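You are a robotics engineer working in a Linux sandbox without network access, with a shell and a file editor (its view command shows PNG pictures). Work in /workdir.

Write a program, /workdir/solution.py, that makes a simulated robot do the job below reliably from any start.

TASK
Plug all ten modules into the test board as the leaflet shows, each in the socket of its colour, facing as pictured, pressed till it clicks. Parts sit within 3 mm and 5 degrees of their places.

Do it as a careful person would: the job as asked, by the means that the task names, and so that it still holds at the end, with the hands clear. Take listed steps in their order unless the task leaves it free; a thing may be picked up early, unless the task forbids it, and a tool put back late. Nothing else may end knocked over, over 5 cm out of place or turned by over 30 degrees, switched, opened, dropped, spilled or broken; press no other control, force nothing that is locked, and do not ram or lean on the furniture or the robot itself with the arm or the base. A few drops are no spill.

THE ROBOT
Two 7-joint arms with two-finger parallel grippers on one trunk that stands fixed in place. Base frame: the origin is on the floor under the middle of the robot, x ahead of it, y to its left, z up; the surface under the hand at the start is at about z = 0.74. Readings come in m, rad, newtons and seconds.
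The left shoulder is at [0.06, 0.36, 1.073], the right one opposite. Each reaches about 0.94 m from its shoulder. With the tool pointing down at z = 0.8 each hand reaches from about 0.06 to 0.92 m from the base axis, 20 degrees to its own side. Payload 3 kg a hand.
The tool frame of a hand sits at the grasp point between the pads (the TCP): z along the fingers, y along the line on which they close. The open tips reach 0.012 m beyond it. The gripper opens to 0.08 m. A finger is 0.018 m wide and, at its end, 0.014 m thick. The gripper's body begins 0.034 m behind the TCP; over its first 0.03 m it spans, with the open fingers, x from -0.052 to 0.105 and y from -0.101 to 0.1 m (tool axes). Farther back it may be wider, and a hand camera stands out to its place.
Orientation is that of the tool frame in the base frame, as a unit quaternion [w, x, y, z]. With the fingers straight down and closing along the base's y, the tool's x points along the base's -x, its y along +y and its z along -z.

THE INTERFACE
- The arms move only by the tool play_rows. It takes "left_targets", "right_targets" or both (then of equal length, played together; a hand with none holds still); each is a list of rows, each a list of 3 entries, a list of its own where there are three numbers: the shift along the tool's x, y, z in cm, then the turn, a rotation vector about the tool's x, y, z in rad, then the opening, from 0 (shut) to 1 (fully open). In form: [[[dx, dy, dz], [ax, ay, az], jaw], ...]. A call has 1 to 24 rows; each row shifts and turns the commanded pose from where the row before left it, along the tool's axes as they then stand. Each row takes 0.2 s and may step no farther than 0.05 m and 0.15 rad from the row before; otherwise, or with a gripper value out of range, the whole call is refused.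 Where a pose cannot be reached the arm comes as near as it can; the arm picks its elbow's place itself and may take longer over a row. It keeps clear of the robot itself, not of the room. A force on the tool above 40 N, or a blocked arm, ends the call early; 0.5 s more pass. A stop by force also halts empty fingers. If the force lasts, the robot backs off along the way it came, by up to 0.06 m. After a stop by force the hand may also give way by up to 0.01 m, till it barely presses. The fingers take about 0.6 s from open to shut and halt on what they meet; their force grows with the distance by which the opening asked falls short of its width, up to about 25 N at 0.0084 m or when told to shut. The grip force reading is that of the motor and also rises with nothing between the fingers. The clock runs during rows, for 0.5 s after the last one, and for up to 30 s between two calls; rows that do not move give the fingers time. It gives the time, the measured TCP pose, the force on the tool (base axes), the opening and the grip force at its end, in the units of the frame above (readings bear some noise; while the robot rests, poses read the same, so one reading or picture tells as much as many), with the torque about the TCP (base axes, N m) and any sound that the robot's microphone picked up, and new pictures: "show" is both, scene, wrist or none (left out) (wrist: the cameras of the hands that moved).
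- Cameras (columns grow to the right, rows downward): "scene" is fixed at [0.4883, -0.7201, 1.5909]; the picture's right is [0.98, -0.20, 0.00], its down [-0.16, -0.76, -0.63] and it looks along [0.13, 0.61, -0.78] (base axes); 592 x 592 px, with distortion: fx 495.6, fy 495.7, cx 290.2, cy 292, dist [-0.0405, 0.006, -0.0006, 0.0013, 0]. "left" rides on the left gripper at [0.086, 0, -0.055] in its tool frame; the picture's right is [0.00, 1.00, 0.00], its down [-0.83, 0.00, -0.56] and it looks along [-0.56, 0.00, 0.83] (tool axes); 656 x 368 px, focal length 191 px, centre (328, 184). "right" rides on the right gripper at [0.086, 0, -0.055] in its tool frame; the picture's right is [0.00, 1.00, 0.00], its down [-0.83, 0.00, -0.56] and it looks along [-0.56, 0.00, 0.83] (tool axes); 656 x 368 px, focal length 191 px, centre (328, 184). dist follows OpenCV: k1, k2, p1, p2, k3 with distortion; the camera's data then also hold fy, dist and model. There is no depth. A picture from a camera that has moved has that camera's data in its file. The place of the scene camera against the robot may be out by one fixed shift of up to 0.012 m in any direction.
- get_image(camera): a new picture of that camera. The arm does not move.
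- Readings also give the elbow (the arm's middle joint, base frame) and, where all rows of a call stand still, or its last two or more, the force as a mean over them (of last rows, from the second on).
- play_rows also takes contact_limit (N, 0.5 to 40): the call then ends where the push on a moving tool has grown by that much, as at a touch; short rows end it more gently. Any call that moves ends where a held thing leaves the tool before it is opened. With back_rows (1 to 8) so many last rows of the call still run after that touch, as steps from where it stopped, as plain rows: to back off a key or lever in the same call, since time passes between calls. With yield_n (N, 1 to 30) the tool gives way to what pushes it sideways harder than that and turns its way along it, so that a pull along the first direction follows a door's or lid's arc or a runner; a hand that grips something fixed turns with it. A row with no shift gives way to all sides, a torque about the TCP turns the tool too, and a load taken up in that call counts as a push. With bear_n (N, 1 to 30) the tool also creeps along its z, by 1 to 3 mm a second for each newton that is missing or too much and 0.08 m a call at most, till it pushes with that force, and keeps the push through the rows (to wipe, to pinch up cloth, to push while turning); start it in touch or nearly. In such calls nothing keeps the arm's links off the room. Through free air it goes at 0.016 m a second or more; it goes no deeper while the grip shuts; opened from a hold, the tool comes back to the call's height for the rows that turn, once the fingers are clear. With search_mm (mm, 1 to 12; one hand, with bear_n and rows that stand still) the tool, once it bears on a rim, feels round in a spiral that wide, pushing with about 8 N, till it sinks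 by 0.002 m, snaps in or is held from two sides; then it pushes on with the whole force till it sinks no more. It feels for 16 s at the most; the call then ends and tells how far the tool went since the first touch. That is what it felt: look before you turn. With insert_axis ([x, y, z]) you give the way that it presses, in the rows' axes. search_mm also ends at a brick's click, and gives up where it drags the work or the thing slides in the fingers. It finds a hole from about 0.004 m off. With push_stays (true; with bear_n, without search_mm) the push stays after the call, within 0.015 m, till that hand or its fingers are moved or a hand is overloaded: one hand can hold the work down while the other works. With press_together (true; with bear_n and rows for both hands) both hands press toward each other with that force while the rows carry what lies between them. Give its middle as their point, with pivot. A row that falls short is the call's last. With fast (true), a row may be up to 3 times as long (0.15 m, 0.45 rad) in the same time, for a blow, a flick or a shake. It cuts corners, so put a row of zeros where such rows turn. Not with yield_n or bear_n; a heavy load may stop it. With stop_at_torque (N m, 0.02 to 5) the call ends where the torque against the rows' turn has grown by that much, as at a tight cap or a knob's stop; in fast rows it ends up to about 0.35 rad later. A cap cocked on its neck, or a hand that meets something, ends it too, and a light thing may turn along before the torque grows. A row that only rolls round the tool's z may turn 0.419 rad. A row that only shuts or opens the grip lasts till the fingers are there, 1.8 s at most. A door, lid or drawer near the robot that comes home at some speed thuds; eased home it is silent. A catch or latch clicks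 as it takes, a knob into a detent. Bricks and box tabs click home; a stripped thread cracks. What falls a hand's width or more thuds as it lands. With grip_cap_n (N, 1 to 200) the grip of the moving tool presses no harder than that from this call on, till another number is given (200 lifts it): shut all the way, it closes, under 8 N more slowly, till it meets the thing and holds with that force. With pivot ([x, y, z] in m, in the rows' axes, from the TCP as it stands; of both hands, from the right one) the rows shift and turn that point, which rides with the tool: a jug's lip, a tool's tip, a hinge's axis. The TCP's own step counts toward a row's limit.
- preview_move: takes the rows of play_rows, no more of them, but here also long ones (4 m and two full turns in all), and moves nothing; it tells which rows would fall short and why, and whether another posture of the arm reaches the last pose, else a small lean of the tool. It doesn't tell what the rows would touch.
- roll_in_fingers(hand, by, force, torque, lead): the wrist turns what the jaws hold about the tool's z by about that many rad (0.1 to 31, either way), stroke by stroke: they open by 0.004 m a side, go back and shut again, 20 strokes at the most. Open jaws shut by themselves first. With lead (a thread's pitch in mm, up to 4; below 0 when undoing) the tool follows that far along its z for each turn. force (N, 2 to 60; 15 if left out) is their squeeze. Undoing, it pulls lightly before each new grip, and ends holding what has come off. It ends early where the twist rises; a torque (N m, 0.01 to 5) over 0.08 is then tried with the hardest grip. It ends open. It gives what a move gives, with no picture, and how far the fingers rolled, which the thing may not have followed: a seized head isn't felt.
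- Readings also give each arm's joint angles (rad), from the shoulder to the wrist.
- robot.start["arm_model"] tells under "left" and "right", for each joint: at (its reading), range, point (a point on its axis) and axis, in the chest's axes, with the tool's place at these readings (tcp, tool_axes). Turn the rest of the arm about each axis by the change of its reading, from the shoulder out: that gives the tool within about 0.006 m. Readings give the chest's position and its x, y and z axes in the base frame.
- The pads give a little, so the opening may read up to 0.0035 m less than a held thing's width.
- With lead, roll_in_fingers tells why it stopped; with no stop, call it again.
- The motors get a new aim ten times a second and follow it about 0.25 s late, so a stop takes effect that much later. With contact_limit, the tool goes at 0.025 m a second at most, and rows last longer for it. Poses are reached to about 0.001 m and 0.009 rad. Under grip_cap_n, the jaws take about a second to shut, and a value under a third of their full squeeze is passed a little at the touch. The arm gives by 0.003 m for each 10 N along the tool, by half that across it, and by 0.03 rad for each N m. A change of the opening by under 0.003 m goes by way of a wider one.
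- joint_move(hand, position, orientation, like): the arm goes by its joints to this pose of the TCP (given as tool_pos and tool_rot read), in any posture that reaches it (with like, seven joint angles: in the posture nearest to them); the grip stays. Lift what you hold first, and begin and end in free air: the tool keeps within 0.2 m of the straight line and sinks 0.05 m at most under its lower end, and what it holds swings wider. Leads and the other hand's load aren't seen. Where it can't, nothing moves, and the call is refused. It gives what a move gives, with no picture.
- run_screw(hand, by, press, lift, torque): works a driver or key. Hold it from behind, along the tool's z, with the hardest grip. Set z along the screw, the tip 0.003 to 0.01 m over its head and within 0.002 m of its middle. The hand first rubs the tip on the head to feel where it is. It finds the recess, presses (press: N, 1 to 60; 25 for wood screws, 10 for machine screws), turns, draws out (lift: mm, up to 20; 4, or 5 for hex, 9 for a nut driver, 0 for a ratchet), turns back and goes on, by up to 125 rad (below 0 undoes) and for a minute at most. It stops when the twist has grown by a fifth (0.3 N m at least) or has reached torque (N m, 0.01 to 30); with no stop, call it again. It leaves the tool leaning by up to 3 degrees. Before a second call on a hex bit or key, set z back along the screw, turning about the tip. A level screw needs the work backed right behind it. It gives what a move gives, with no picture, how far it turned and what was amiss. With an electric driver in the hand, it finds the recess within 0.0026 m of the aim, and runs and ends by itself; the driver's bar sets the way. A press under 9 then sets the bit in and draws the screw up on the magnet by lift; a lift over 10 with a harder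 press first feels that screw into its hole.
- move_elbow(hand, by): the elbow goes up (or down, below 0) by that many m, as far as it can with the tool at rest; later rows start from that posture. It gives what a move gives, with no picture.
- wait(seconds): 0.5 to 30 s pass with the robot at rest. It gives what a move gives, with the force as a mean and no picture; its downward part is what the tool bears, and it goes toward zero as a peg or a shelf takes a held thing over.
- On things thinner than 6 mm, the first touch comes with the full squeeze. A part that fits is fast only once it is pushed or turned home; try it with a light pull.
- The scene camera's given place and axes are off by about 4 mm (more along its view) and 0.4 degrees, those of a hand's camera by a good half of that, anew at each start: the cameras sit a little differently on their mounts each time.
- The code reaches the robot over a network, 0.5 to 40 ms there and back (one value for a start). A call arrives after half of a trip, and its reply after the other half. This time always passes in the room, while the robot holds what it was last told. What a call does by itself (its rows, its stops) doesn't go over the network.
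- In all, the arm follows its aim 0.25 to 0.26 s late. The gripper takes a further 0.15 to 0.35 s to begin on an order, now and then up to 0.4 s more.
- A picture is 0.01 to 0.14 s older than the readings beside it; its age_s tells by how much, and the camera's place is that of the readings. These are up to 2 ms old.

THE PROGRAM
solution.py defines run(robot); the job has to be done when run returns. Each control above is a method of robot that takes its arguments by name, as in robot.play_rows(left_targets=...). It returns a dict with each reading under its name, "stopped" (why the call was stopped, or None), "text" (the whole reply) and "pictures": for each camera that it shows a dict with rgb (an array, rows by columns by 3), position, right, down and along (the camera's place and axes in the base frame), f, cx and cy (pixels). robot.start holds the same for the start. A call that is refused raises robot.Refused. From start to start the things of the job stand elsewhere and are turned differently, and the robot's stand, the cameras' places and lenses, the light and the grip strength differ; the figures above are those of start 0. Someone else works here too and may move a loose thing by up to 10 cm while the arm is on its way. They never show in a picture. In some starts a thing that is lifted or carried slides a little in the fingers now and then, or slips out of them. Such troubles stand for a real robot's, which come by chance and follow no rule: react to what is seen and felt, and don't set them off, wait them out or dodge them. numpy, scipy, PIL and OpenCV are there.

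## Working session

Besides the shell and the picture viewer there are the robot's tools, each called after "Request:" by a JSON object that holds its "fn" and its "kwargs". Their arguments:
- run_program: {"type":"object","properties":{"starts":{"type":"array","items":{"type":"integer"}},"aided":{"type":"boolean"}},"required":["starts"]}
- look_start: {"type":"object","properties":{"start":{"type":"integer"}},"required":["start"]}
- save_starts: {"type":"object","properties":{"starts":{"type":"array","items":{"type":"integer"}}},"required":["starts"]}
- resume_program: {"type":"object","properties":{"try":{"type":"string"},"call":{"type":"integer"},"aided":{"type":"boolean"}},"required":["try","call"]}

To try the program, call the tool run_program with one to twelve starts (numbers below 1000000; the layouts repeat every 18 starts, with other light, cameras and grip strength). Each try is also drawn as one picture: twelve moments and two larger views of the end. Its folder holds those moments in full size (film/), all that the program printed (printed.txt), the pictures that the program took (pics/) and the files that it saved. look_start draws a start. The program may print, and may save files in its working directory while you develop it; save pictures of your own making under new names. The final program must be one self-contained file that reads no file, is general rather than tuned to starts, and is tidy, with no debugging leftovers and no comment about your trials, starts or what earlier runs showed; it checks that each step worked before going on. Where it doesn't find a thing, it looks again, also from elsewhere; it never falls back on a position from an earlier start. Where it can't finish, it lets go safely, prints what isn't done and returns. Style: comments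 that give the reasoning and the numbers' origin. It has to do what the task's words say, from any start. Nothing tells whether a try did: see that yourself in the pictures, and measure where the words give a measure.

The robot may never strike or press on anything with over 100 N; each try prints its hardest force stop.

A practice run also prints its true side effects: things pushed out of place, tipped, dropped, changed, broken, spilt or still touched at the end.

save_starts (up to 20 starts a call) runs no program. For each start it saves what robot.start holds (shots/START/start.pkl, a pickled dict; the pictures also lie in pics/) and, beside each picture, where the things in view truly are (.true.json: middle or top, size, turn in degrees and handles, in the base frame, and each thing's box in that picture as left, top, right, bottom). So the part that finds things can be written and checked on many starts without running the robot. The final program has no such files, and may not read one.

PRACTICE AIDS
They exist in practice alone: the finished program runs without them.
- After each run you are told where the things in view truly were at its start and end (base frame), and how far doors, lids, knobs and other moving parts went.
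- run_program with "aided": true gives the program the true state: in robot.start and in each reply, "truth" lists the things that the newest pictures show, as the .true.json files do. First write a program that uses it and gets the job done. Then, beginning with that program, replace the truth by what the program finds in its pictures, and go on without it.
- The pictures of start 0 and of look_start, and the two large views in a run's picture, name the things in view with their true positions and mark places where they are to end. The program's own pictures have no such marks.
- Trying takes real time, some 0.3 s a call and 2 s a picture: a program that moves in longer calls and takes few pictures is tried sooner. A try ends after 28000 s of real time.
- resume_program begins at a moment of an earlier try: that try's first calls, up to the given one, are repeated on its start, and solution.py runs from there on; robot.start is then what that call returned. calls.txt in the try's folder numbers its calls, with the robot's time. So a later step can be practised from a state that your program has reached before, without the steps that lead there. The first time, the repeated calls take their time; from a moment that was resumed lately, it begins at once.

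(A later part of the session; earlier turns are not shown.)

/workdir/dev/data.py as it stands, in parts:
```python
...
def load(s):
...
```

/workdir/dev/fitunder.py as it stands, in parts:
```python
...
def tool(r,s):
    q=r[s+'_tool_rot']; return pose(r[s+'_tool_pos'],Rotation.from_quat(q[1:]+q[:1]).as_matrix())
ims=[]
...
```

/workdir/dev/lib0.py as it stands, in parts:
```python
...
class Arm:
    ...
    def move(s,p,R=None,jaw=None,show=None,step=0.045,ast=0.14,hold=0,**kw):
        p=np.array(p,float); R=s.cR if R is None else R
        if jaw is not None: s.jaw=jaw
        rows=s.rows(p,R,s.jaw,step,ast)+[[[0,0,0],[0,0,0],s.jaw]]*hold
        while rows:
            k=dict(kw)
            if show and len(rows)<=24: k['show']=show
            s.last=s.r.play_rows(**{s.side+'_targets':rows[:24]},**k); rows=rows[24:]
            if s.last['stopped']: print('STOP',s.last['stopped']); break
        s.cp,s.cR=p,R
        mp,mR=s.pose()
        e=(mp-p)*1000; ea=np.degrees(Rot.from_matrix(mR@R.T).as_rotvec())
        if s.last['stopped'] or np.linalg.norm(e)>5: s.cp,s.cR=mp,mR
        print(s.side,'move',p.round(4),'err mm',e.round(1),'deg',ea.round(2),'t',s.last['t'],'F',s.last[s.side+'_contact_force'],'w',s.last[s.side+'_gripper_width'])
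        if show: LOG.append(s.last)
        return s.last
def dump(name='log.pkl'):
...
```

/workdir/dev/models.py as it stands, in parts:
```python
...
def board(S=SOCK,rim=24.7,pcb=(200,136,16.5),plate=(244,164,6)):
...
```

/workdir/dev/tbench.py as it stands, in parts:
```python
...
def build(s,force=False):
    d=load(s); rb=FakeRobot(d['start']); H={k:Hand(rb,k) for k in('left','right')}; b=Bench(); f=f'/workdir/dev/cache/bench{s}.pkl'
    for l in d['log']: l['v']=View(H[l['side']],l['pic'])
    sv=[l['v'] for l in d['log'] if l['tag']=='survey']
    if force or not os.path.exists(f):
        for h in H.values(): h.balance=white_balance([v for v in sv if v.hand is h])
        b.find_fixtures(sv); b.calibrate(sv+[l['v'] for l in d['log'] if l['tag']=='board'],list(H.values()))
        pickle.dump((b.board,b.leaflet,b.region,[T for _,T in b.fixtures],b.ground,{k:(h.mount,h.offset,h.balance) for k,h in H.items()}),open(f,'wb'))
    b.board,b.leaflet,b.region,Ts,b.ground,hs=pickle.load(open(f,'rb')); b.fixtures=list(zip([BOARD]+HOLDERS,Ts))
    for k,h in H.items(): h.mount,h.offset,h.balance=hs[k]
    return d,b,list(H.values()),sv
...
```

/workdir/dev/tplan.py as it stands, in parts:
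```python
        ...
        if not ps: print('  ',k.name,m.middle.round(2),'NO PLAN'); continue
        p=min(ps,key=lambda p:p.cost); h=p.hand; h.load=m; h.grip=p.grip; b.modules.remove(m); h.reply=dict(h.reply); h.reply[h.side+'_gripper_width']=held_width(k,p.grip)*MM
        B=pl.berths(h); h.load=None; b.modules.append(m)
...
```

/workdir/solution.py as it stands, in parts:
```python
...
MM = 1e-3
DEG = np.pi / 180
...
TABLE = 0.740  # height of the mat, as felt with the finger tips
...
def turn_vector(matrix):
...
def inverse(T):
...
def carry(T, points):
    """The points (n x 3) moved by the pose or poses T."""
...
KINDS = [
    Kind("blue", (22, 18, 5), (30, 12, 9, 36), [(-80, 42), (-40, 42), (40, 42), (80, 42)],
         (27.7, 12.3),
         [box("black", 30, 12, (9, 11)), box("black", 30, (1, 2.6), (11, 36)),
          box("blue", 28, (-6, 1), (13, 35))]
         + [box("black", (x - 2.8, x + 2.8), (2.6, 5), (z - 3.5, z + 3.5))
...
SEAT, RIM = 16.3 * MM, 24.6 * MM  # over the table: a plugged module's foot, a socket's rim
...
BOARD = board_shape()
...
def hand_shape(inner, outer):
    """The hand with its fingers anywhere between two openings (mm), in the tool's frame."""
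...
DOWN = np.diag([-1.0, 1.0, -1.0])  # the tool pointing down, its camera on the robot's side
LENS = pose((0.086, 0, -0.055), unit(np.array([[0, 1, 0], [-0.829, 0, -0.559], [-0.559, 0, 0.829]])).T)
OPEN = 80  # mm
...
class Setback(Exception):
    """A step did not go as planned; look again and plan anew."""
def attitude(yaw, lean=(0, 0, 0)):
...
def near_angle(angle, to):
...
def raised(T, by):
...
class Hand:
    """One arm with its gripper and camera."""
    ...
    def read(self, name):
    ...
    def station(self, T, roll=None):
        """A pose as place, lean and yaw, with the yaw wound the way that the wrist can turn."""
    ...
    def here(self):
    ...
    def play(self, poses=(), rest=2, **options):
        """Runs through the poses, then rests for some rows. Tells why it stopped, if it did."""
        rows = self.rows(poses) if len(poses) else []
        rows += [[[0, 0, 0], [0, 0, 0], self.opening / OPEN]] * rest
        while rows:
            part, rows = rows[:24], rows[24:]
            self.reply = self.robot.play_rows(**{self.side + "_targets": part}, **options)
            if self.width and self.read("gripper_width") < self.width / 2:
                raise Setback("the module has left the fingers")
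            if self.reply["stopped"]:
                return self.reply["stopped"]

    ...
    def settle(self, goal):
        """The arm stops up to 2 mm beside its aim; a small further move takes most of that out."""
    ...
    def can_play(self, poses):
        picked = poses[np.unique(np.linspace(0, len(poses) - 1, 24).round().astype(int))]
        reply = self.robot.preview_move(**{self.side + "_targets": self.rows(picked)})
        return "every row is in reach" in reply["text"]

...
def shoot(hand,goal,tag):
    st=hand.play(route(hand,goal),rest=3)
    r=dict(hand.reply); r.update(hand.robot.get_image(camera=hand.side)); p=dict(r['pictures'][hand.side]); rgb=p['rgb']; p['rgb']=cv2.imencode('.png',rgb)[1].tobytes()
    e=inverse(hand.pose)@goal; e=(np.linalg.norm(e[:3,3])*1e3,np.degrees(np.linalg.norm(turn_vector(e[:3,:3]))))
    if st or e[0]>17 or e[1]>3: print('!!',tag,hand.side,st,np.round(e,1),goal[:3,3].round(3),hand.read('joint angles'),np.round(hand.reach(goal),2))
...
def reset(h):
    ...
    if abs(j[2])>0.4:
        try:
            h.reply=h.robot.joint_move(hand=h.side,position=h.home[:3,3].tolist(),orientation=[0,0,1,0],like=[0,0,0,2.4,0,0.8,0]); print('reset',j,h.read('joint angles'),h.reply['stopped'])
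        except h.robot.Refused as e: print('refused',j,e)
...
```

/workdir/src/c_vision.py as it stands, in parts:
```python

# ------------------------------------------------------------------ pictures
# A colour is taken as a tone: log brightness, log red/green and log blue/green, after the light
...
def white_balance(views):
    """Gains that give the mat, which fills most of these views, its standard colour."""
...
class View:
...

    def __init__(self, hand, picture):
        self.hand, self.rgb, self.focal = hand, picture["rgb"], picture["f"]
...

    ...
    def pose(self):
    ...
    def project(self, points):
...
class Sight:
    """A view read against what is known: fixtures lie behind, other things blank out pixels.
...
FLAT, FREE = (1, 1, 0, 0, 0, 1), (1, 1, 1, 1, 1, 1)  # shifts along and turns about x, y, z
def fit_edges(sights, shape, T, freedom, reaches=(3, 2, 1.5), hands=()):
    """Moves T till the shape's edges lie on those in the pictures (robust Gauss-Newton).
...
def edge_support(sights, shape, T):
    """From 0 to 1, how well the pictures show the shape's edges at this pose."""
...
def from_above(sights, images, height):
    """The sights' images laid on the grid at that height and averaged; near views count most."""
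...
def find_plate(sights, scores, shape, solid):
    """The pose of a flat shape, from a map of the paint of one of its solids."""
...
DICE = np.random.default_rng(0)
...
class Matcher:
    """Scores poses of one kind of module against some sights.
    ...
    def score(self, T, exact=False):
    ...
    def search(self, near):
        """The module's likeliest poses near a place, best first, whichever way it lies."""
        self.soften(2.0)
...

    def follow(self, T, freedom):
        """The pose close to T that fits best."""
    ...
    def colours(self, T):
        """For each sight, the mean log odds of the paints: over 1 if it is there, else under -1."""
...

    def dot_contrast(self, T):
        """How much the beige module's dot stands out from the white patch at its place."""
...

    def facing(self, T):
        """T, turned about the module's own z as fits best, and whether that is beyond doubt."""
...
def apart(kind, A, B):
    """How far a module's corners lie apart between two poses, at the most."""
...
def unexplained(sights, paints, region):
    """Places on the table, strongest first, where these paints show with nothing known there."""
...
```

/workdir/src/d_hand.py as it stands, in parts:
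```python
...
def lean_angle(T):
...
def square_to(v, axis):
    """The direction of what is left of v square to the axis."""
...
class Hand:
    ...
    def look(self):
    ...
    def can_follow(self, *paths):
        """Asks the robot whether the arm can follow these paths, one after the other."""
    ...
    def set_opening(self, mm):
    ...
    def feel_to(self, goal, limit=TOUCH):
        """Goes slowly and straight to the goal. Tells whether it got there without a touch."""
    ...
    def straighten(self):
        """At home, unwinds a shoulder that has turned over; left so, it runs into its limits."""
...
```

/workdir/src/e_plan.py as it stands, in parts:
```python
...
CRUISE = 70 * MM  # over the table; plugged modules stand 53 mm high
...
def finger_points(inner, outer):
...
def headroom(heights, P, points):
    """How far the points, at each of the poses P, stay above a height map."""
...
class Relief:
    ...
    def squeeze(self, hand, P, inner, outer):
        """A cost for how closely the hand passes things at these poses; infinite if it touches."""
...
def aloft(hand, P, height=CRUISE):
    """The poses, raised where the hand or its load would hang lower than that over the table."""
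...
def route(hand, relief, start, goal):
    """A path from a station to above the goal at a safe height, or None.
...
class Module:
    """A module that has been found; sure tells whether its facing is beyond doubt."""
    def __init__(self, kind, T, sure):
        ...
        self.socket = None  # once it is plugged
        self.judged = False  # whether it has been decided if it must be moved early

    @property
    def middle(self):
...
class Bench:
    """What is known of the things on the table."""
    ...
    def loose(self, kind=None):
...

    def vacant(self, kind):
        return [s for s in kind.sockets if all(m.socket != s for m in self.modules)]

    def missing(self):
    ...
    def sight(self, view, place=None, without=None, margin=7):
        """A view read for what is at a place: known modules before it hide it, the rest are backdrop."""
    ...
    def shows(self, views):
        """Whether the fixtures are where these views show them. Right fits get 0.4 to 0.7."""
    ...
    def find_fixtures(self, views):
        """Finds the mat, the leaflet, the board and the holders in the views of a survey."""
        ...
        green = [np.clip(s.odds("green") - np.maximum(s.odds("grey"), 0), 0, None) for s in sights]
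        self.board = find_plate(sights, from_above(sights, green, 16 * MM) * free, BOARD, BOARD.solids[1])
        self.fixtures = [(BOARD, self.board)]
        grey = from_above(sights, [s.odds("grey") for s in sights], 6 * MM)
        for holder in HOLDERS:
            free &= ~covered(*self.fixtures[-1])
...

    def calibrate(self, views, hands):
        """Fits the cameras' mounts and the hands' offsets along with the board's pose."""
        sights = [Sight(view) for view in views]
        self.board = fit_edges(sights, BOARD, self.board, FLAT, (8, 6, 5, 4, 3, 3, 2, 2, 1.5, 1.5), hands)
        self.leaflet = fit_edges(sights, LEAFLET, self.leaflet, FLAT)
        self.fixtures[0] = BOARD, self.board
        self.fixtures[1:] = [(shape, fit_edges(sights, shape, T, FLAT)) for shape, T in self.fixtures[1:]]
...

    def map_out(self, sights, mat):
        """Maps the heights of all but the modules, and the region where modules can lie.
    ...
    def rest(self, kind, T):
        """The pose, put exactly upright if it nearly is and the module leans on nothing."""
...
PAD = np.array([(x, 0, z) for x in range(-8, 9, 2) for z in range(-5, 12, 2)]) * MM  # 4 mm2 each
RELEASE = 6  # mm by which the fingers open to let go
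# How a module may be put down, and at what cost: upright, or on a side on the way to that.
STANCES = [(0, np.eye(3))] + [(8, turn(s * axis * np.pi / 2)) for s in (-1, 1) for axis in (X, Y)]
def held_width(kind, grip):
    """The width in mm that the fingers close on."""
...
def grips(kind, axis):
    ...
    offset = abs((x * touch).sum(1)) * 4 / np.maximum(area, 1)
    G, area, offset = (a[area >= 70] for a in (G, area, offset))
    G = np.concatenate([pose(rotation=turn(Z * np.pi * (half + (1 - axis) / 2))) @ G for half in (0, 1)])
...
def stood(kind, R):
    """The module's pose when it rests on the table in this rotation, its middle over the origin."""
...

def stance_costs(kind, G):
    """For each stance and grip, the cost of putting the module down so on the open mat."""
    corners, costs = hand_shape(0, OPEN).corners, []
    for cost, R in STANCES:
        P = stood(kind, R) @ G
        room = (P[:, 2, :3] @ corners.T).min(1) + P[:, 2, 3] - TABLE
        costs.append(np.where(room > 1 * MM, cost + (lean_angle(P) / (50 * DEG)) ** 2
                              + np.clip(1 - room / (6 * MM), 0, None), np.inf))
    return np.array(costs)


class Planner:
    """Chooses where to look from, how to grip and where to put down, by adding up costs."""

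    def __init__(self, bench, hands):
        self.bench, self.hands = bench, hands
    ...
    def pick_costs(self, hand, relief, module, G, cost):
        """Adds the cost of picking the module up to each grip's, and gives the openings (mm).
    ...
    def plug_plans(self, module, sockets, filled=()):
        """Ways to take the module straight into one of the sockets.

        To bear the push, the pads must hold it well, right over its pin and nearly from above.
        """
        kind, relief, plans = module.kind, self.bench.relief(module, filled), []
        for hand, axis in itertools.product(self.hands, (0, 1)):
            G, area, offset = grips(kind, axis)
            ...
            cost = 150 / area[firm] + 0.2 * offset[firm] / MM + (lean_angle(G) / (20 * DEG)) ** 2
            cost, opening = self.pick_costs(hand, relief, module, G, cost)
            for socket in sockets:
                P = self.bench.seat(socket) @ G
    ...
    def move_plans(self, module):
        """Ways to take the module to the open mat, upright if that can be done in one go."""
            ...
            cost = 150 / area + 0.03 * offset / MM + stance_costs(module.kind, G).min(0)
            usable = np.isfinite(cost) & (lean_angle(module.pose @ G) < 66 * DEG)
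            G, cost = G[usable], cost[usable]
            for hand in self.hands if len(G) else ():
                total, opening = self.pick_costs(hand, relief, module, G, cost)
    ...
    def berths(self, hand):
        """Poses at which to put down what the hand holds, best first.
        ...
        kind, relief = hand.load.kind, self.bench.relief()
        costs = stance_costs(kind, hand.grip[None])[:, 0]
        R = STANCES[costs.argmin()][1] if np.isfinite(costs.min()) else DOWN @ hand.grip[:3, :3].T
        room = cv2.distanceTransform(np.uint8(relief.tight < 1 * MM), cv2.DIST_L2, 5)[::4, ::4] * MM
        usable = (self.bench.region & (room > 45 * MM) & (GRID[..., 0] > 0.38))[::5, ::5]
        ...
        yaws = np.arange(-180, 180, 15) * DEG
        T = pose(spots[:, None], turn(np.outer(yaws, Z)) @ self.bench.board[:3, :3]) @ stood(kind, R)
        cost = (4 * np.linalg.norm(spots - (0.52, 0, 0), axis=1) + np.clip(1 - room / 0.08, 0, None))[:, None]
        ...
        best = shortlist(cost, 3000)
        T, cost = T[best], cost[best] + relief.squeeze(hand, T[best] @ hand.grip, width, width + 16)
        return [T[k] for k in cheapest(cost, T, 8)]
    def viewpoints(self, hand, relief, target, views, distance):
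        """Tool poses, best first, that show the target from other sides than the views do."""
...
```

View /workdir/v.png

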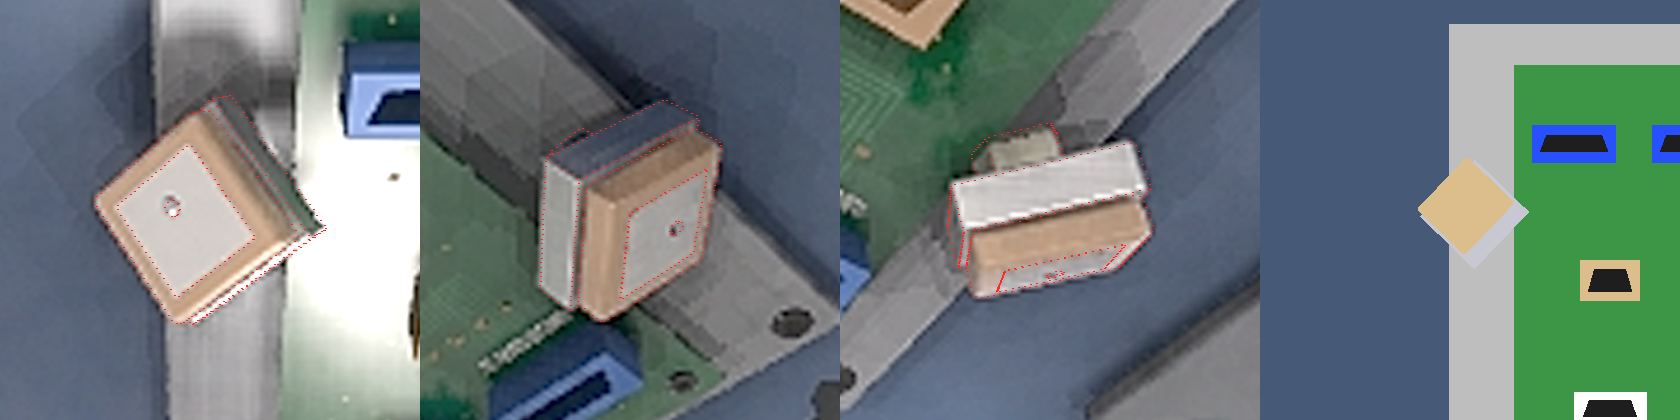

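```bash
cd /workdir; python - <<'EOF'
p='/workdir/src/e_plan.py'; s=open(p).read()
def rep(a,b):
    global s
    assert s.count(a)==1,(s.count(a),a); s=s.replace(a,b)
rep('''        self.judged = False  # whether it has been decided if it must be moved early
''','''        self.judged = False  # whether it has been decided if it must be moved early
        self.moved = False  # whether the robot has put it where it is
''')
rep(s[s.index("    def calibrate(self, views, hands):"):s.index("    def map_out(")],'''    def calibrate(self, views, hands):
        """Fits the cameras' mounts and the hands' offsets so that all views agree on the board."""
        fit_edges([Sight(view) for view in views], BOARD, self.board, FLAT,
                  (8, 6, 5, 4, 3, 3, 2, 2, 1.5, 1.5), hands)

''')
rep('''        self.board = find_plate(sights, from_above(sights, green, 16 * MM) * free, BOARD, BOARD.solids[1])
''','''        self.board = find_plate(sights, from_above(sights, green, 16 * MM) * free, BOARD, BOARD.solids[1])
        for module in self.plugged():
            module.pose = self.seat(module.socket)
''')
rep('''    def vacant(self, kind):''','''    def plugged(self):
        return [m for m in self.modules if m.socket]

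    def vacant(self, kind):''')
rep("a[area >= 70]","a[area >= 40]")
rep(s[s.index("def stance_costs"):s.index("class Planner")],'''def stance_costs(kind, G):
    """For each stance and grip, the cost of putting the module down so on the open mat.

    The last stance is the last resort: anyhow, with the tool straight down.
    """
    corners, costs = hand_shape(0, OPEN).corners, []
    for cost, R in STANCES:
        P = stood(kind, R) @ G
        room = (P[:, 2, :3] @ corners.T).min(1) + P[:, 2, 3] - TABLE
        cost = cost + (lean_angle(P) / (50 * DEG)) ** 2 + np.clip(1 - room / (6 * MM), 0, None)
        costs.append(np.where((room > 1 * MM) & (lean_angle(P) < MOST_LEAN), cost, np.inf))
    return np.array(costs + [np.full(len(G), 16)])


''')
rep('''RELEASE = 6 ''','''MOST_LEAN = 66 * DEG  # beyond this the wrist comes too near the table
RELEASE = 6 ''')
rep('''            usable = np.isfinite(cost) & (lean_angle(module.pose @ G) < 66 * DEG)
            G, cost = G[usable], cost[usable]
            for hand in self.hands if len(G) else ():''','''            usable = lean_angle(module.pose @ G) < MOST_LEAN
            G, cost = G[usable], cost[usable]
            for hand in self.hands if len(G) else ():''')
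rep('''        costs = stance_costs(kind, hand.grip[None])[:, 0]
        R = STANCES[costs.argmin()][1] if np.isfinite(costs.min()) else DOWN @ hand.grip[:3, :3].T
''','''        stances = [R for _, R in STANCES] + [DOWN @ hand.grip[:3, :3].T]
        stance = stood(kind, stances[stance_costs(kind, hand.grip[None]).argmin()])
        stance = aloft(hand, stance @ hand.grip, 0) @ inverse(hand.grip)
''')
rep("self.bench.board[:3, :3]) @ stood(kind, R)","self.bench.board[:3, :3]) @ stance")
rep("relief.squeeze(hand, T[best] @ hand.grip, width, width + 16)","relief.squeeze(hand, raised(T[best], 1 * MM) @ hand.grip, width, width + 16)")
rep('''        kind, relief, plans = module.kind, self.bench.relief(module, filled), []
''','''        kind, relief, plans = module.kind, self.bench.relief(module), []
        later = self.bench.relief(module, filled) if filled else relief
        over = np.array([raised(self.bench.seat(socket), RIM - SEAT + 1 * MM) for socket in sockets])
        sockets = list(itertools.compress(sockets, headroom(relief.tight, over, kind.shape.points) > 0))
''')
rep('''self.pick_costs(hand, relief, module, G, cost)
            for socket in sockets:''','''self.pick_costs(hand, later, module, G, cost)
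            for socket in sockets:''')
rep('''        """Ways to take the module straight into one of the sockets.
''','''        """Ways to take the module straight into one of the sockets, once others are filled.
''')
open(p,'w').write(s)
EOF
cat > src/f_job.py <<'EOF'


# -------------------------------------------------------------------- the job

# Where a survey's camera goes (x, y to the hand's own side, yaw in degrees), 230 mm over the
# table. It looks ahead and down, so the last three look back on what the others see from afar.
SURVEY = [(0.42, 0.40, 0), (0.42, 0.13, 0), (0.71, 0.13, 0), (0.71, 0.40, 0),
          (0.87, 0.40, 180), (0.87, 0.13, 180), (0.60, 0.27, 180)]
CLOSE = 0.145  # from here a pixel is 0.76 mm, and the hand still clears the modules
PUSH = 25  # N; the stiffest latches need more than 15, and the pads hold about this much
PULL = 6  # N; a light pull, which a latch holds


class Stuck(Exception):
    """The job cannot be finished."""


class Job:
    """Takes one step at a time, each chosen from what is known then and checked afterwards."""

    def __init__(self, robot):
        self.hands = [Hand(robot, side) for side in ("left", "right")]
        self.bench = Bench()
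        self.planner = Planner(self.bench, self.hands)
        self.out = list(self.hands)  # the hands that are not at home
        self.leads = []  # places where a module was last known to be
        self.surveys = 0

    # Moving

    def park(self, but=None):
        for hand in [hand for hand in self.out if hand is not but]:
            self.travel(hand, [hand.home])
            hand.straighten()
            self.out.remove(hand)

    def turn_to(self, hand):
        """One hand works at a time; the other waits at home."""
        self.park(but=hand)
        self.out = [hand]

    def travel(self, hand, goals, relief=None):
        """Takes the hand above the first of the goals that it can get to, and gives that goal."""
        relief = relief or self.bench.relief()
        for goal in goals:
            path = route(hand, relief, hand.here(), goal)
            if path is not None and hand.can_follow(np.array([*path, goal])):
                if hand.play(path):
                    raise Setback(f"the {hand.side} arm was stopped on its way")
                return goal
        raise Setback(f"the {hand.side} arm finds no way")

    def rise(self, hand):
        hand.feel_to(aloft(hand, hand.pose, CRUISE - 10 * MM), PULL)

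    # Looking

    def look_at(self, place, count, earlier=(), hand=None, distance=CLOSE):
        """So many views of a place, each from another side."""
        if hand is None:  # in the middle either hand will do, so the one that is out stays
            hand = max(self.hands, key=lambda hand: hand.sign * place[1] + 0.1 * (hand in self.out))
        self.turn_to(hand)
        views, relief = list(earlier), self.bench.relief()
        for _ in range(count):
            self.travel(hand, self.planner.viewpoints(hand, relief, place, views, distance), relief)
            views.append(hand.look())
        return views

    def survey(self):
        """Looks over the whole table. Each further survey looks from other places."""
        bench, views = self.bench, []
        if self.surveys == 6:
            raise Stuck("not everything could be found")
        self.surveys += 1
        for hand in self.hands:
            self.turn_to(hand)
            hand.opening, first = OPEN, len(views)
            for x, y, yaw in SURVEY:
                dx, dy, twist = DICE.uniform(-1, 1, 3) * (0.04, 0.06, 35) * (self.surveys > 1)
                R = attitude((yaw + twist) * DEG)
                place = np.array([x - abs(dx), y * hand.sign + dy, TABLE + 0.23])
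                with contextlib.suppress(Setback):
                    self.travel(hand, [pose(place - R @ LENS[:3, 3], R)])
                    views.append(hand.look())
            if len(views) == first:
                raise Setback(f"the {hand.side} arm could not look round")
            hand.balance = white_balance(views[first:])
        if not bench.shows(views):
            bench.find_fixtures(views)
            close = [view for hand in self.hands[::-1]
                     for view in self.look_at(bench.board[:3, 3] + 20 * MM * Z, 4, hand=hand, distance=0.16)]
            bench.calibrate(views + close, self.hands)
            bench.find_fixtures(views + close)
            if not bench.shows(views):
                bench.fixtures = []
                raise Setback("the board or a holder was not made out")
        self.explore(views)

    def explore(self, views):
        """Looks closely at whatever in these views has the colours of a missing module."""
        bench = self.bench
        if not bench.missing():
            return
        # The paints left out are too much like steel, shadow or the board's print.
        paints = {paint for kind in bench.missing() for paint in kind.paints} - {"pin", "metal", "stripe", "gold"}
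        spots = list(unexplained([bench.sight(view) for view in views], paints, bench.region))
        wanted = sum(len(bench.vacant(kind)) - len(bench.loose(kind)) for kind in bench.missing())
        for spot in sorted(spots[:wanted], key=lambda spot: -spot[1]) + spots[wanted:wanted + 4]:
            if bench.missing() and all(np.linalg.norm((m.middle - spot)[:2]) > 15 * MM for m in bench.modules):
                with contextlib.suppress(Setback):
                    self.recognise(self.look_at(spot, 3), spot, KINDS)

    def recognise(self, views, spot, kinds):
        """Adds the module that these views show at the spot to the bench, and gives it, or None."""
        bench = self.bench
        for _ in range(3):  # a neighbour may be found first; once known, it is left out
            sights = [bench.sight(view, spot) for view in views]
            found = [(matcher, matcher.search(spot)) for matcher in (Matcher(kind, sights) for kind in kinds)]
            matcher, T = max(found, key=lambda pair: pair[0].score(pair[1][None], True))
            middle = carry(T, matcher.kind.middle[None])[0]
            beside = np.linalg.norm((middle - spot)[:2])
            if beside > 10 * MM:
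                T = matcher.search(middle)
            if not matcher.believes(T):
                return None
            T, sure = matcher.facing(T)
            while not sure and len(views) < 5:
                views = self.look_at(middle, 1, views)
                T, sure = Matcher(matcher.kind, [bench.sight(view, middle) for view in views]).facing(T)
            bench.modules.append(Module(matcher.kind, bench.rest(matcher.kind, T), sure))
            if beside < 20 * MM or not bench.missing():
                break
        return bench.modules[-1]

    def follow_lead(self, spot):
        views = self.look_at(spot, 3)
        self.recognise(views, spot, KINDS)
        self.explore(views)

    def confirm(self, module, views):
        """Makes sure that the views show the module where it is thought to be, or else drops it."""
        sights = [self.bench.sight(view, module.middle, module, margin=3) for view in views]
        if not Matcher(module.kind, sights).confirms(module.pose):
            self.doubt(module, "is not where it should be")

    def doubt(self, module, why):
        self.bench.modules.remove(module)
        self.leads.append(module.middle)
        raise Setback(f"the {module.kind.name} module {why}")

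    # Handling

    def pick(self, plan):
        """Grips the module and lifts it. Tells whether it came up; if not, it is latched."""
        hand, module = plan.hand, plan.module
        goal, width = module.pose @ plan.grip, held_width(module.kind, plan.grip)
        # The fingers come down along the faces that they grip, from 10 mm over the module.
        up = square_to(Z, goal[:3, 1])
        gap = carry(module.pose, module.kind.hull)[:, 2].max() - carry(goal, finger_points(0, OPEN))[:, 2].min()
        hover = pose(up * (gap + 10 * MM) / up[2]) @ goal
        hand.opening = plan.opening
        self.travel(hand, [hover])
        hand.settle(aloft(hand, hover))
        hand.settle(hover)
        self.confirm(module, [hand.look()])
        hand.settle(goal)
        if np.linalg.norm(hand.pose[:3, 3] - goal[:3, 3]) < 2 * MM:
            hand.set_opening(0)
        if hand.opening or abs(hand.read("gripper_width") / MM - width) > 3.5:
            self.planner.failed.append(goal)
            hand.set_opening(plan.opening)
            hand.feel_to(hover, PULL)
            self.doubt(module, "could not be gripped")
        self.bench.modules.remove(module)
        hand.load, hand.grip = module, plan.grip
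        if hand.feel_to(raised(hand.pose, 12 * MM), PULL):
            return True
        self.let_go(hand)
        for socket in self.bench.vacant(module.kind):
            if apart(module.kind, module.pose, self.bench.seat(socket)) < 2 * MM:
                self.take_as_plugged(hand, module, socket)
                return False
        self.planner.failed.append(goal)
        self.bench.modules.append(module)
        self.doubt(module, "is caught")

    def bring(self, hand, places, gap):
        """Holds the module so far over one of the places, looks how it now sits, and gives the place."""
        kind, relief = hand.load.kind, self.bench.relief()
        place = self.travel(hand, [T @ hand.grip for T in places], relief) @ inverse(hand.grip)
        hand.settle(aloft(hand, place @ hand.grip))
        hand.settle(raised(place, gap) @ hand.grip)
        # Between the pads it can only have slid along them or turned about their axis.
        T, closing = hand.pose @ inverse(hand.grip), abs(hand.grip[:3, 1].round())
        matcher = Matcher(kind, [self.bench.sight(hand.look(), hand.pose[:3, 3], margin=2)])
        seen = matcher.follow(T, np.r_[1 - closing, closing])
        if matcher.colours(seen).min() > 0 and apart(kind, T, seen) > 1.5 * MM:
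            hand.grip = inverse(seen) @ hand.pose
            width = held_width(kind, hand.grip)
            if np.isinf(relief.squeeze(hand, raised(place, 1 * MM)[None] @ hand.grip, width, width + RELEASE)):
                raise Setback(f"the {kind.name} module has slid too far in the fingers")
        return place

    def let_go(self, hand):
        hand.load = None
        hand.set_opening(float(hand.read("gripper_width")) / MM + RELEASE)
        hand.feel_to(raised(hand.pose, 35 * MM), PULL)

    def put_down(self, hand):
        """Puts the module down on the open mat, and looks how it has come to rest."""
        kind = hand.load.kind
        place = self.bring(hand, self.planner.berths(hand), 15 * MM)
        hand.settle(raised(place, 3 * MM) @ hand.grip)
        for depth in np.arange(2.5, -6, -0.7):  # short steps end gently
            if not hand.feel_to(raised(place, depth * MM) @ hand.grip, 1.5):
                break
        self.let_go(hand)
        spot = carry(place, kind.middle[None])[0]
        self.leads.append(spot)
        hand.opening = OPEN
        module = self.recognise(self.look_at(spot, 3), spot, [kind])
        if module:
            module.moved = True
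            self.leads.pop()

    def plug(self, hand, socket):
        """Presses the held module into the socket till it clicks."""
        module, seat = hand.load, self.bench.seat(socket)
        for _ in range(2):
            self.bring(hand, [seat], RIM - SEAT + 10 * MM)
            hand.settle(raised(seat, RIM - SEAT + 1.5 * MM) @ hand.grip)
            hand.play(rest=8, bear_n=PUSH, search_mm=4, insert_axis=(-hand.pose[2, :3]).tolist())
            if "snap" in hand.reply["text"] or not hand.feel_to(raised(hand.pose, 12 * MM), PULL):
                self.let_go(hand)
                self.take_as_plugged(hand, module, socket)
                return
        raise Setback(f"the {module.kind.name} module did not go in")

    def take_as_plugged(self, hand, module, socket):
        module.pose, module.socket = self.bench.seat(socket), socket
        self.bench.modules.append(module)
        self.confirm(module, [hand.look()])
        print(f"{module.kind.name} module plugged")

    # Deciding

    def carry_out(self, plans):
        """Does the best of the plans that the arm can follow. Tells whether there was one."""
        relief = self.bench.relief()
        for plan in sorted(plans, key=lambda plan: plan.cost)[:10]:
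            hand, goals = plan.hand, [plan.module.pose @ plan.grip]
            self.turn_to(hand)
            goals += [self.bench.seat(plan.socket) @ plan.grip] if plan.socket else []
            starts = [hand.here(), hand.station(goals[0])]
            paths = [route(hand, relief, start, goal) for start, goal in zip(starts, goals)]
            if all(path is not None for path in paths) and hand.can_follow(
                    *(np.array([*path, goal]) for path, goal in zip(paths, goals))):
                if self.pick(plan):
                    self.plug(hand, plan.socket) if plan.socket else self.put_down(hand)
                return True
        return False

    def clear_round(self, place, but):
        """Moves a loose module away from near the place. Tells whether one could be moved."""
        near = [m for m in self.bench.loose() if m is not but and np.linalg.norm(m.middle - place) < 0.13]
        return any(self.carry_out(self.planner.move_plans(module))
                   for module in sorted(near, key=lambda m: np.linalg.norm(m.middle - place)))

    def judge(self, module):
        """Moves a module now if it could not be plugged in one go when its turn comes.

        Later the plugged modules, which stand higher than the loose ones, may be in the way.
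        """
        module.judged, kind = True, module.kind
        filled = [(earlier, socket) for earlier in KINDS[:KINDS.index(kind) + 1] for socket in earlier.sockets]
        if not self.planner.plug_plans(module, kind.sockets, filled):
            self.carry_out(self.planner.move_plans(module))

    def plug_next(self, kind):
        """Plugs a module of this kind, or makes that easier."""
        modules, sockets = self.bench.loose(kind), self.bench.vacant(kind)
        if self.carry_out([plan for module in modules for plan in self.planner.plug_plans(module, sockets)]):
            return
        for module in modules:
            if (module.moved and self.clear_round(self.bench.seat(sockets[0])[:3, 3], module)
                    or self.carry_out(self.planner.move_plans(module))
                    or self.clear_round(module.middle, module)):
                return
        raise Stuck(f"there is no way to grip the {kind.name} module")

    def inspect(self):
        views = self.look_at(self.bench.board[:3, 3] + 30 * MM * Z, 3, distance=0.17)
        for module in self.bench.plugged():
            self.confirm(module, views)

    def step(self):
        """Does the next thing that is due. Tells whether the job is done."""
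        bench = self.bench
        holding = [hand for hand in self.hands if hand.load]
        due = [kind for kind in KINDS if bench.vacant(kind)]
        unjudged = [m for m in bench.loose() if not m.judged and bench.vacant(m.kind)]
        if holding:
            self.put_down(holding[0])
        elif self.leads:
            self.follow_lead(self.leads.pop())
        elif not bench.fixtures or bench.missing() and (self.surveys < 2 or not bench.loose(due[0])):
            self.survey()
        elif unjudged:
            self.judge(unjudged[0])
        elif due:
            self.plug_next(due[0])
        else:
            self.inspect()
            return True
        return False

    def recover(self):
        """After a setback, notes where a module was lost and gets the hands off the table."""
        for hand in self.out:
            if hand.load and hand.read("gripper_width") < 4 * MM:
                hand.load = None
                self.leads.append(np.r_[hand.pose[:2, 3], TABLE + 18 * MM])
            self.rise(hand)
            if not hand.load:
                hand.set_opening(OPEN)

    def work(self):
        setbacks = 0
        for _ in range(150):  # a job without setbacks takes up to 40 steps
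            try:
                if setbacks:
                    self.recover()
                setbacks = 0
                if self.step():
                    return
            except Setback as why:
                print(f"setback: {why}")
                setbacks = 1
        raise Stuck("too many setbacks")

    def leave(self):
        """Lets go of anything still held, as low as can be, and takes the hands home."""
        for hand in self.hands:
            if hand.load:
                with contextlib.suppress(Setback):
                    hand.feel_to(raised(hand.pose, TABLE - hand.pose[2, 3]))
                self.let_go(hand)
        with contextlib.suppress(Setback):
            self.park()


def run(robot):
    job = Job(robot)
    try:
        job.work()
        print("all ten modules are plugged")
    except (Stuck, robot.Refused) as why:
        left = [kind.name for kind in KINDS for _ in job.bench.vacant(kind)]
        print(f"not finished ({why}); not plugged: {', '.join(left) or 'none, but not inspected'}")
    job.leave()
EOF
python - <<'EOF'
p='/workdir/src/c_vision.py'; s=open(p).read()
a='''    def dot_contrast(self, T):'''
b='''    def believes(self, T):
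        """Whether the module is really there. True ones score over 850 with a support over 0.4."""
        return (self.score(T[None], True)[0] > 600 and self.colours(T).min() > -0.5
                and edge_support(self.sights, self.kind.shape, T) > 0.3)

    def confirms(self, T):
        """Whether the sights show the module at this pose, to within about 2 mm."""
        seen = fit_edges(self.sights, self.kind.shape, T, FREE)
        middles = carry(np.array([T, seen]), self.kind.middle[None])[:, 0]
        off = max(np.linalg.norm(np.diff(sight.view.project(middles), axis=0)) for sight in self.sights)
        return off < 3 and self.colours(seen).mean() > 0 and edge_support(self.sights, self.kind.shape, seen) > 0.25

'''
s=s.replace(a,b+a); s=s.replace('"""The module\'s likeliest poses near a place, best first, whichever way it lies."""','"""The module\'s likeliest pose near a place, whichever way it lies."""')
open(p,'w').write(s)
EOF
cat > dev/hooks.py <<'EOF'


# ---- development hooks (not part of the final program)
import pickle as _pk, time as _tm, traceback as _tb, sys as _sys
_LOG=[]; _PICS=[]; _T=[None]; _TR=[]; _t0=_tm.time()
def _say(*a):
    open('log.txt','a').write(f'[{_T[0]:6.1f}] '+' '.join(str(x) for x in a)+'\n')
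_print=print
def print(*a):
    _say('##',*a)
    if 'module plugged' not in a[0]: _print(f'[{_T[0]:.0f}]',*a)
def _r(a,n=1): return np.round(np.asarray(a,float),n).tolist()
def _err(A,B):
    e=inverse(A)@B; return _r(e[:3,3]*1e3),_r(np.degrees(turn_vector(e[:3,:3])))
def _true(kind,T):
    best=None
    for t in _TR:
        if t['name'].split()[0]==kind.name and max(t['size'])<0.05:
            c=carry(T,np.array([[0,0,t['size'][2]/2]]))[0]-t['centre']
            if best is None or np.linalg.norm(c)<np.linalg.norm(best[0]): best=(c,t)
    if best is None: return 'notruth'
    c,t=best; tilt=np.degrees(np.arccos(np.clip(T[2,2],-1,1)))
    return f"TRUE d{_r(c*1e3)} yaw{np.degrees(near_angle(np.arctan2(T[1,0],T[0,0])-t['yaw']*DEG,0)):.0f} tilt{tilt:.0f}/{t.get('tilt')}"
class _Robot:
    def __init__(s,r): s.r=r; s.start=r.start; s.Refused=r.Refused; _T[0]=r.start['t']; s.n=0
    def __getattr__(s,name):
        def call(**k):
            s.n+=1
            try: out=getattr(s.r,name)(**k)
            except s.Refused as e: _say('REFUSED',name,e); raise
            _T[0]=out.get('t',_T[0])
            if out.get('truth') is not None and name=='get_image':
                t=out['truth']; _TR[:]=t['things'] if isinstance(t,dict) else t
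            if name=='play_rows':
                side='left' if 'left_targets' in k else 'right'; opt={a:b for a,b in k.items() if not a.endswith('targets')}
                extra=[l for l in out['text'].split('\n') if l.startswith(('heard','stopped','the ','stops'))]
                _say(f'  c{s.n} {side[0]} {len(k[side+"_targets"])}r',{a:b for a,b in opt.items() if a!='insert_axis'} or '',out[side+'_tool_pos'],'F',out[side+'_contact_force'],'w',out[side+'_gripper_width'],*(e[:110] for e in extra))
                el=out[side+'_elbow']
                if abs(el[1])>0.6 or el[2]<1.0: _say('ELBOW',el)
            elif name=='preview_move':
                if 'every row is in reach' not in out['text']: _say('  preview:',out['text'][:260].replace('\n',' | '))
            elif name=='joint_move': _say(f'  c{s.n} joint_move',out['stopped'])
            return out
        return call
def _wrap(cls,name,before=None,after=None):
    f=getattr(cls,name)
    def g(*a,**k):
        if before: before(*a,**k)
        out=f(*a,**k)
        if after: after(out,*a,**k)
        return out
    setattr(cls,name,g)
def _look(v,h):
    v.id=len(_PICS); _PICS.append(dict(side=h.side,jpg=cv2.imencode('.png',v.rgb)[1].tobytes(),f=v.focal,centre=v.centre,told=v.told,width=v.width,truth=list(_TR),t=_T[0])); _say(f'  pic {v.id}')
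_wrap(Hand,'look',after=_look)
def _state(job): return dict(mods=[(m.kind.name,m.pose,m.socket) for m in job.bench.modules],fix=[T for _,T in job.bench.fixtures],leaf=job.bench.leaflet,hands={h.side:(h.mount,h.offset,h.balance) for h in job.hands})
_JOB=[None]
def _rec(tag,m,T,**k): _LOG.append(dict(tag=tag,kind=m.kind.name,pics=[s.view.id for s in m.sights],T=T,state=_state(_JOB[0]),t=_T[0],**k))
def _bel(out,m,T):
    _rec('believes',m,T,out=out); _say('believes',out,m.kind.name,_r(T[:3,3],3),'up',_r(T[2,:3],2),int(m.score(T[None],True)[0]),_r(m.colours(T)),_r(edge_support(m.sights,m.kind.shape,T),2))
_wrap(Matcher,'believes',after=_bel)
def _conf(out,m,T):
    seen=fit_edges(m.sights,m.kind.shape,T,FREE); mid=carry(np.array([T,seen]),m.kind.middle[None])[:,0]
    _rec('confirms',m,T,out=out); _say('confirms',out,m.kind.name,'off',[_r(np.linalg.norm(np.diff(s.view.project(mid),axis=0))) for s in m.sights],_r(m.colours(seen)),_r(edge_support(m.sights,m.kind.shape,seen),2),_true(m.kind,T))
_wrap(Matcher,'confirms',after=_conf)
def _fol(out,m,T,fr):
    _rec('follow',m,T,out=out,freedom=fr); _say('inhand',m.kind.name,_err(T,out),_r(m.colours(out)),_r(edge_support(m.sights,m.kind.shape,out),2),'exp',_true(m.kind,T),'seen',_true(m.kind,out))
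_wrap(Matcher,'follow',after=_fol)
_wrap(Matcher,'facing',after=lambda out,m,T:(_rec('facing',m,out[0],out=out[1]),_say('facing',m.kind.name,out[1],len(m.sights),_true(m.kind,out[0]))))
_wrap(Job,'pick',before=lambda j,p:_say('PICK',p.module.kind.name,p.hand.side,f'cost {p.cost:.1f} axis {int(abs(p.grip[1,1])>.5)} pitch {lean_angle(p.grip)/DEG:.0f} lean {lean_angle(p.module.pose@p.grip)/DEG:.0f}',_r(p.grip[:3,3]*1e3),'open',p.opening,'socket',p.socket,'goal',_r((p.module.pose@p.grip)[:3,3],4)))
_wrap(Job,'bring',after=lambda out,j,h,*a:_say('brought',_r(out[:3,3],4),'up',_r(out[2,:3],2),'tcp goal',_r((out@h.grip)[:3,3],4),f'lean {lean_angle(out@h.grip)/DEG:.0f}'))
for _n in ('survey','put_down','inspect','recover','park'): _wrap(Job,_n,before=lambda j,*a,_n=_n,**k:(_n!='park' or [h for h in j.out if h is not k.get('but')]) and _say(_n.upper()))
_wrap(Job,'follow_lead',before=lambda j,s:_say('LEAD',_r(s,3)))
_wrap(Job,'recognise',before=lambda j,v,s,k:_say('RECOGNISE',_r(s,3)))
_wrap(Job,'__init__',after=lambda o,j,r:_JOB.__setitem__(0,j))
_wrap(Bench,'shows',after=lambda o,b,v:b.fixtures and _say('shows',o,[_r(edge_support([Sight(x) for x in v],*f),2) for f in b.fixtures],'board',_r(b.board[:3,3],4),[_r(h.offset*1e3) for h in _JOB[0].hands]))
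_run=run
def run(robot):
    r=_Robot(robot)
    try: _run(r)
    except Exception: _print(_tb.format_exc()[-1200:])
    _print(f'end t={_T[0]:.0f} calls {r.n} pics {len(_PICS)} real {_tm.time()-_t0:.0f} cpu {_tm.process_time():.0f}')
    _pk.dump(dict(log=_LOG,pics=_PICS,state=_state(_JOB[0]),ground=_JOB[0].bench.ground.astype(np.float16),region=_JOB[0].bench.region,start={k:v for k,v in robot.start.items() if k!='pictures'}),open('job.pkl','wb'))
EOF
cat > mk.sh <<'EOF'
#!/bin/sh
# mk.sh: final program; mk.sh dev [extra]: with logging hooks
cd /workdir
if [ "$1" = dev ]; then cat src/*.py dev/hooks.py $2 > solution.py; else cat src/*.py > solution.py; fi
python -m py_compile solution.py && wc -l solution.py
EOF
chmod +x mk.sh; ./mk.sh dev; cd dev; sed -i "s/b.calibrate(sv+\[l\['v'\] for l in d\['log'\] if l\['tag'\]=='board'\],list(H.values()))/av=sv+[l['v'] for l in d['log'] if l['tag']=='board']; b.calibrate(av,list(H.values())); b.find_fixtures(av)/" tbench.py; rm cache/bench*; (python tplan.py 116 124 109 > /tmp/a.txt 2>&1 & python tplan.py 117 118 112 > /tmp/b.txt 2>&1; wait); cat /tmp/a.txt /tmp/b.txt
```

```text
1744 solution.py
== layout 8 holder err [ 0.2 -0.4  0. ] [ 0.5 -0.3  0. ]
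   beige [0.68 0.17 0.76] tilt 38 MOVE l c4.4 ax0 pitch35 lean3 at[ 0 16 26] o16 -> (array([0.44, 0.06]), 1, 35, 8) 0.2s 0.2s 0.2s
== layout 16 holder err [0.2 0.4 0. ] [-0.2  0.3  0. ]
   white [ 0.95 -0.27  0.76] tilt 0 MOVE r c3.3 ax1 pitch35 lean35 at[-12   0  20] o16 -> (array([0.5 , 0.04]), 1, 35, 8) 0.1s 0.2s 0.2s
   purple [ 0.73 -0.13  0.75] tilt 179 MOVE r c14.5 ax0 pitch150 lean29 at[  0 -16   8] o16 -> (array([0.48, 0.04]), 0, 60, 8) 0.1s 0.2s 0.2s
== layout 1 holder err [ 0.6 -1.1  0. ] [ 0.7 -0.8  0. ]
   blue [0.61 0.14 0.75] tilt 95 MOVE l c10.0 ax0 pitch95 lean7 at[ 0 12 26] o8 -> (array([0.48, 0.04]), 0, 5, 8) 0.1s 0.3s 0.2s
   beige [0.84 0.04 0.76] tilt 0 MOVE l c2.2 ax1 pitch20 lean20 at[ 6  0 20] o16 -> (array([0.46, 0.04]), 1, 20, 8) 0.1s 0.3s 0.2s
   white [ 0.81 -0.06  0.76] tilt 0 PLUG r c2.9 ax0 pitch15 lean15 at[ 0 -4 26] o16 1 0.2s
   black [ 0.83 -0.19  0.76] tilt 0 PLUG r c3.0 ax1 pitch20 lean20 at[ 2  0 28] o16 1 0.3s
== layout 9 holder err [-0.3 -0.4  0. ] [ 0.2 -0.5  0. ]
   white [0.85 0.1  0.76] tilt 0 MOVE l c2.5 ax0 pitch25 lean25 at[ 0 -4 24] o16 -> (array([0.48, 0.04]), 1, 25, 8) 0.4s 0.2s 0.2s
   purple [ 0.83 -0.04  0.76] tilt 0 PLUG r c2.6 ax1 pitch15 lean15 at[ 0  0 24] o16 1 0.3s
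   black [ 0.73 -0.22  0.75] tilt 95 MOVE r c9.2 ax1 pitch95 lean4 at[10  0 20] o16 -> (array([0.48, 0.02]), 0, 5, 8) 0.3s 0.2s 0.2s
== layout 10 holder err [ 0.9 -0.5  0. ] [ 1.  -1.1  0. ]
   blue [ 0.85 -0.03  0.76] tilt 0 PLUG r c2.9 ax0 pitch20 lean20 at[ 0 -2 28] o16 4 0.2s
   blue [0.83 0.02 0.76] tilt 0 PLUG r c3.9 ax1 pitch20 lean20 at[-2  0 30] o16 4 0.1s
   purple [ 0.93 -0.32  0.76] tilt 0 MOVE r c3.4 ax1 pitch35 lean35 at[12  0 24] o16 -> (array([0.52, 0.  ]), 1, 35, 8) 0.1s 0.2s 0.2s
   black [ 0.6  -0.15  0.75] tilt 91 MOVE r c3.6 ax0 pitch60 lean31 at[  0 -12  30] o16 -> (array([0.52, 0.  ]), 1, 60, 8) 0.1s 0.4s 0.2s
== layout 4 holder err [-0.9 -0.1  0. ] [0.3 0.1 0. ]
   purple [ 0.84 -0.14  0.76] tilt 0 PLUG r c3.5 ax0 pitch10 lean10 at[ 0  2 28] o16 1 0.1s
```

Request:
{"fn": "run_program", "kwargs": {"starts": [12,2], "aided": true}}

```text
start 12: the program ran to its end; ended at 3386 s after 1720 calls; force stops 0; side effects: none; picture: runs/013_start12/film.png
truly, at the start (base frame, m): blue speed module middle [0.811, 0.014, 0.758], turned 133.0 degrees; blue speed module middle [0.451, -0.05, 0.758], turned 59.0 degrees; blue speed module middle [0.751, 0.193, 0.764], turned 145.0 degrees; blue speed module middle [0.607, 0.127, 0.758], turned 110.0 degrees; teal flight module middle [0.523, -0.211, 0.754], turned 124.0 degrees; beige satellite module middle [0.407, -0.212, 0.751], turned 89.0 degrees; white radio module middle [0.483, -0.427, 0.758], turned 141.0 degrees; purple video module middle [0.637, -0.172, 0.754], turned -108.0 degrees; black filter module middle [0.667, -0.296, 0.764], turned 141.0 degrees; yellow power plug middle [0.495, -0.298, 0.758], turned 123.0 degrees; module holder middle [0.697,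 -0.311, 0.748], turned -86.0 degrees; speed module holder middle [0.679, 0.258, 0.748], turned -92.0 degrees
truly, at the end (base frame, m): blue speed module middle [0.705, -0.08, 0.78], turned -90.0 degrees; blue speed module middle [0.703, 0.0, 0.776], turned -90.0 degrees; blue speed module middle [0.703, -0.12, 0.775], turned -90.0 degrees; blue speed module middle [0.703, 0.038, 0.776], turned -90.0 degrees; teal flight module middle [0.523, -0.211, 0.754], turned 124.0 degrees; beige satellite module middle [0.407, -0.212, 0.751], turned 89.0 degrees; white radio module middle [0.483, -0.427, 0.758], turned 141.0 degrees; purple video module middle [0.637, -0.172, 0.754], turned -108.0 degrees; black filter module middle [0.667, -0.296, 0.764], turned 141.0 degrees; yellow power plug middle [0.495, -0.298, 0.758], turned 123.0 degrees; module holder middle [0.697, -0.311, 0.748], turned -86.0 degrees; speed module holder middle [0.679, 0.258, 0.748], turned -92.0 degrees
[843] setback: the blue module did not go in
[1423] setback: the blue module is not where it should be
[1662] setback: the blue module is not where it should be
[1722] setback: the blue module is not where it should be
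[1770] setback: the blue module is not where it should be
[1817] setback: the blue module is caught
[1863] setback: the blue module is caught
[1909] setback: the blue module is not where it should be
[1962] setback: the blue module is not where it should be
[2020] setback: the blue module is caught
[2069] setback: the blue module is not where it should be
[2128] setback: the blue module is caught
[2177] setback: the blue module is caught
[2221] setback: the blue module is not where it should be
[2282] setback: the blue module is not where it should be
[2339] setback: the blue module is not where it should be
[2398] setback: the blue module is not where it should be
[3369] not finished (not everything could be found); not plugged: blue, black, teal, beige, purple, white, yellow
end t=3386 calls 1720 pics 357 real 3841 cpu 551

start 2: the program ran to its end; ended at 2861 s after 1427 calls; force stops 0; side effects: none; picture: runs/013_start2/film.png
truly, at the start (base frame, m): blue speed module middle [0.43, 0.139, 0.746], turned -7.0 degrees; blue speed module middle [0.522, 0.098, 0.758], turned 175.0 degrees; blue speed module middle [0.441, 0.319, 0.764], turned 91.0 degrees; blue speed module middle [0.82, -0.046, 0.758], turned -146.0 degrees; teal flight module middle [0.791, 0.033, 0.754], turned -174.0 degrees; beige satellite module middle [0.726, -0.286, 0.757], turned 52.0 degrees; white radio module middle [0.502, -0.037, 0.758], turned 87.0 degrees; purple video module middle [0.672, -0.106, 0.758], turned 69.0 degrees; black filter module middle [0.697, -0.205, 0.764], turned 45.0 degrees; yellow power plug middle [0.748, -0.416, 0.746], turned -8.0 degrees; speed module holder middle [0.518, 0.252, 0.748], turned -93.0 degrees; module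 holder middle [0.672, -0.292, 0.748], turned -95.0 degrees
truly, at the end (base frame, m): blue speed module middle [0.703, 0.05, 0.776], turned -91.0 degrees; blue speed module middle [0.703, 0.09, 0.775], turned -90.0 degrees; blue speed module middle [0.702, -0.07, 0.775], turned -91.0 degrees; blue speed module middle [0.703, -0.031, 0.775], turned -90.0 degrees; teal flight module middle [0.811, 0.099, 0.754], turned 180.0 degrees; beige satellite module middle [0.726, -0.286, 0.757], turned 52.0 degrees; white radio module middle [0.502, -0.037, 0.758], turned 87.0 degrees; purple video module middle [0.672, -0.106, 0.758], turned 69.0 degrees; black filter module middle [0.697, -0.205, 0.764], turned 45.0 degrees; yellow power plug middle [0.421, 0.02, 0.758], turned 30.0 degrees; speed module holder middle [0.518, 0.252, 0.748], turned -93.0 degrees; module holder middle [0.672, -0.292, 0.748], turned -95.0 degrees
[1086] setback: the blue module did not go in
[1219] setback: the blue module is not where it should be
[1296] setback: the blue module is caught
[1346] setback: the blue module is not where it should be
[1563] setback: the blue module is not where it should be
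[1850] setback: the blue module has slid too far in the fingers
[2859] not finished (not everything could be found); not plugged: blue, black, teal, beige, purple, white, yellow
end t=2861 calls 1427 pics 294 real 3284 cpu 425
```

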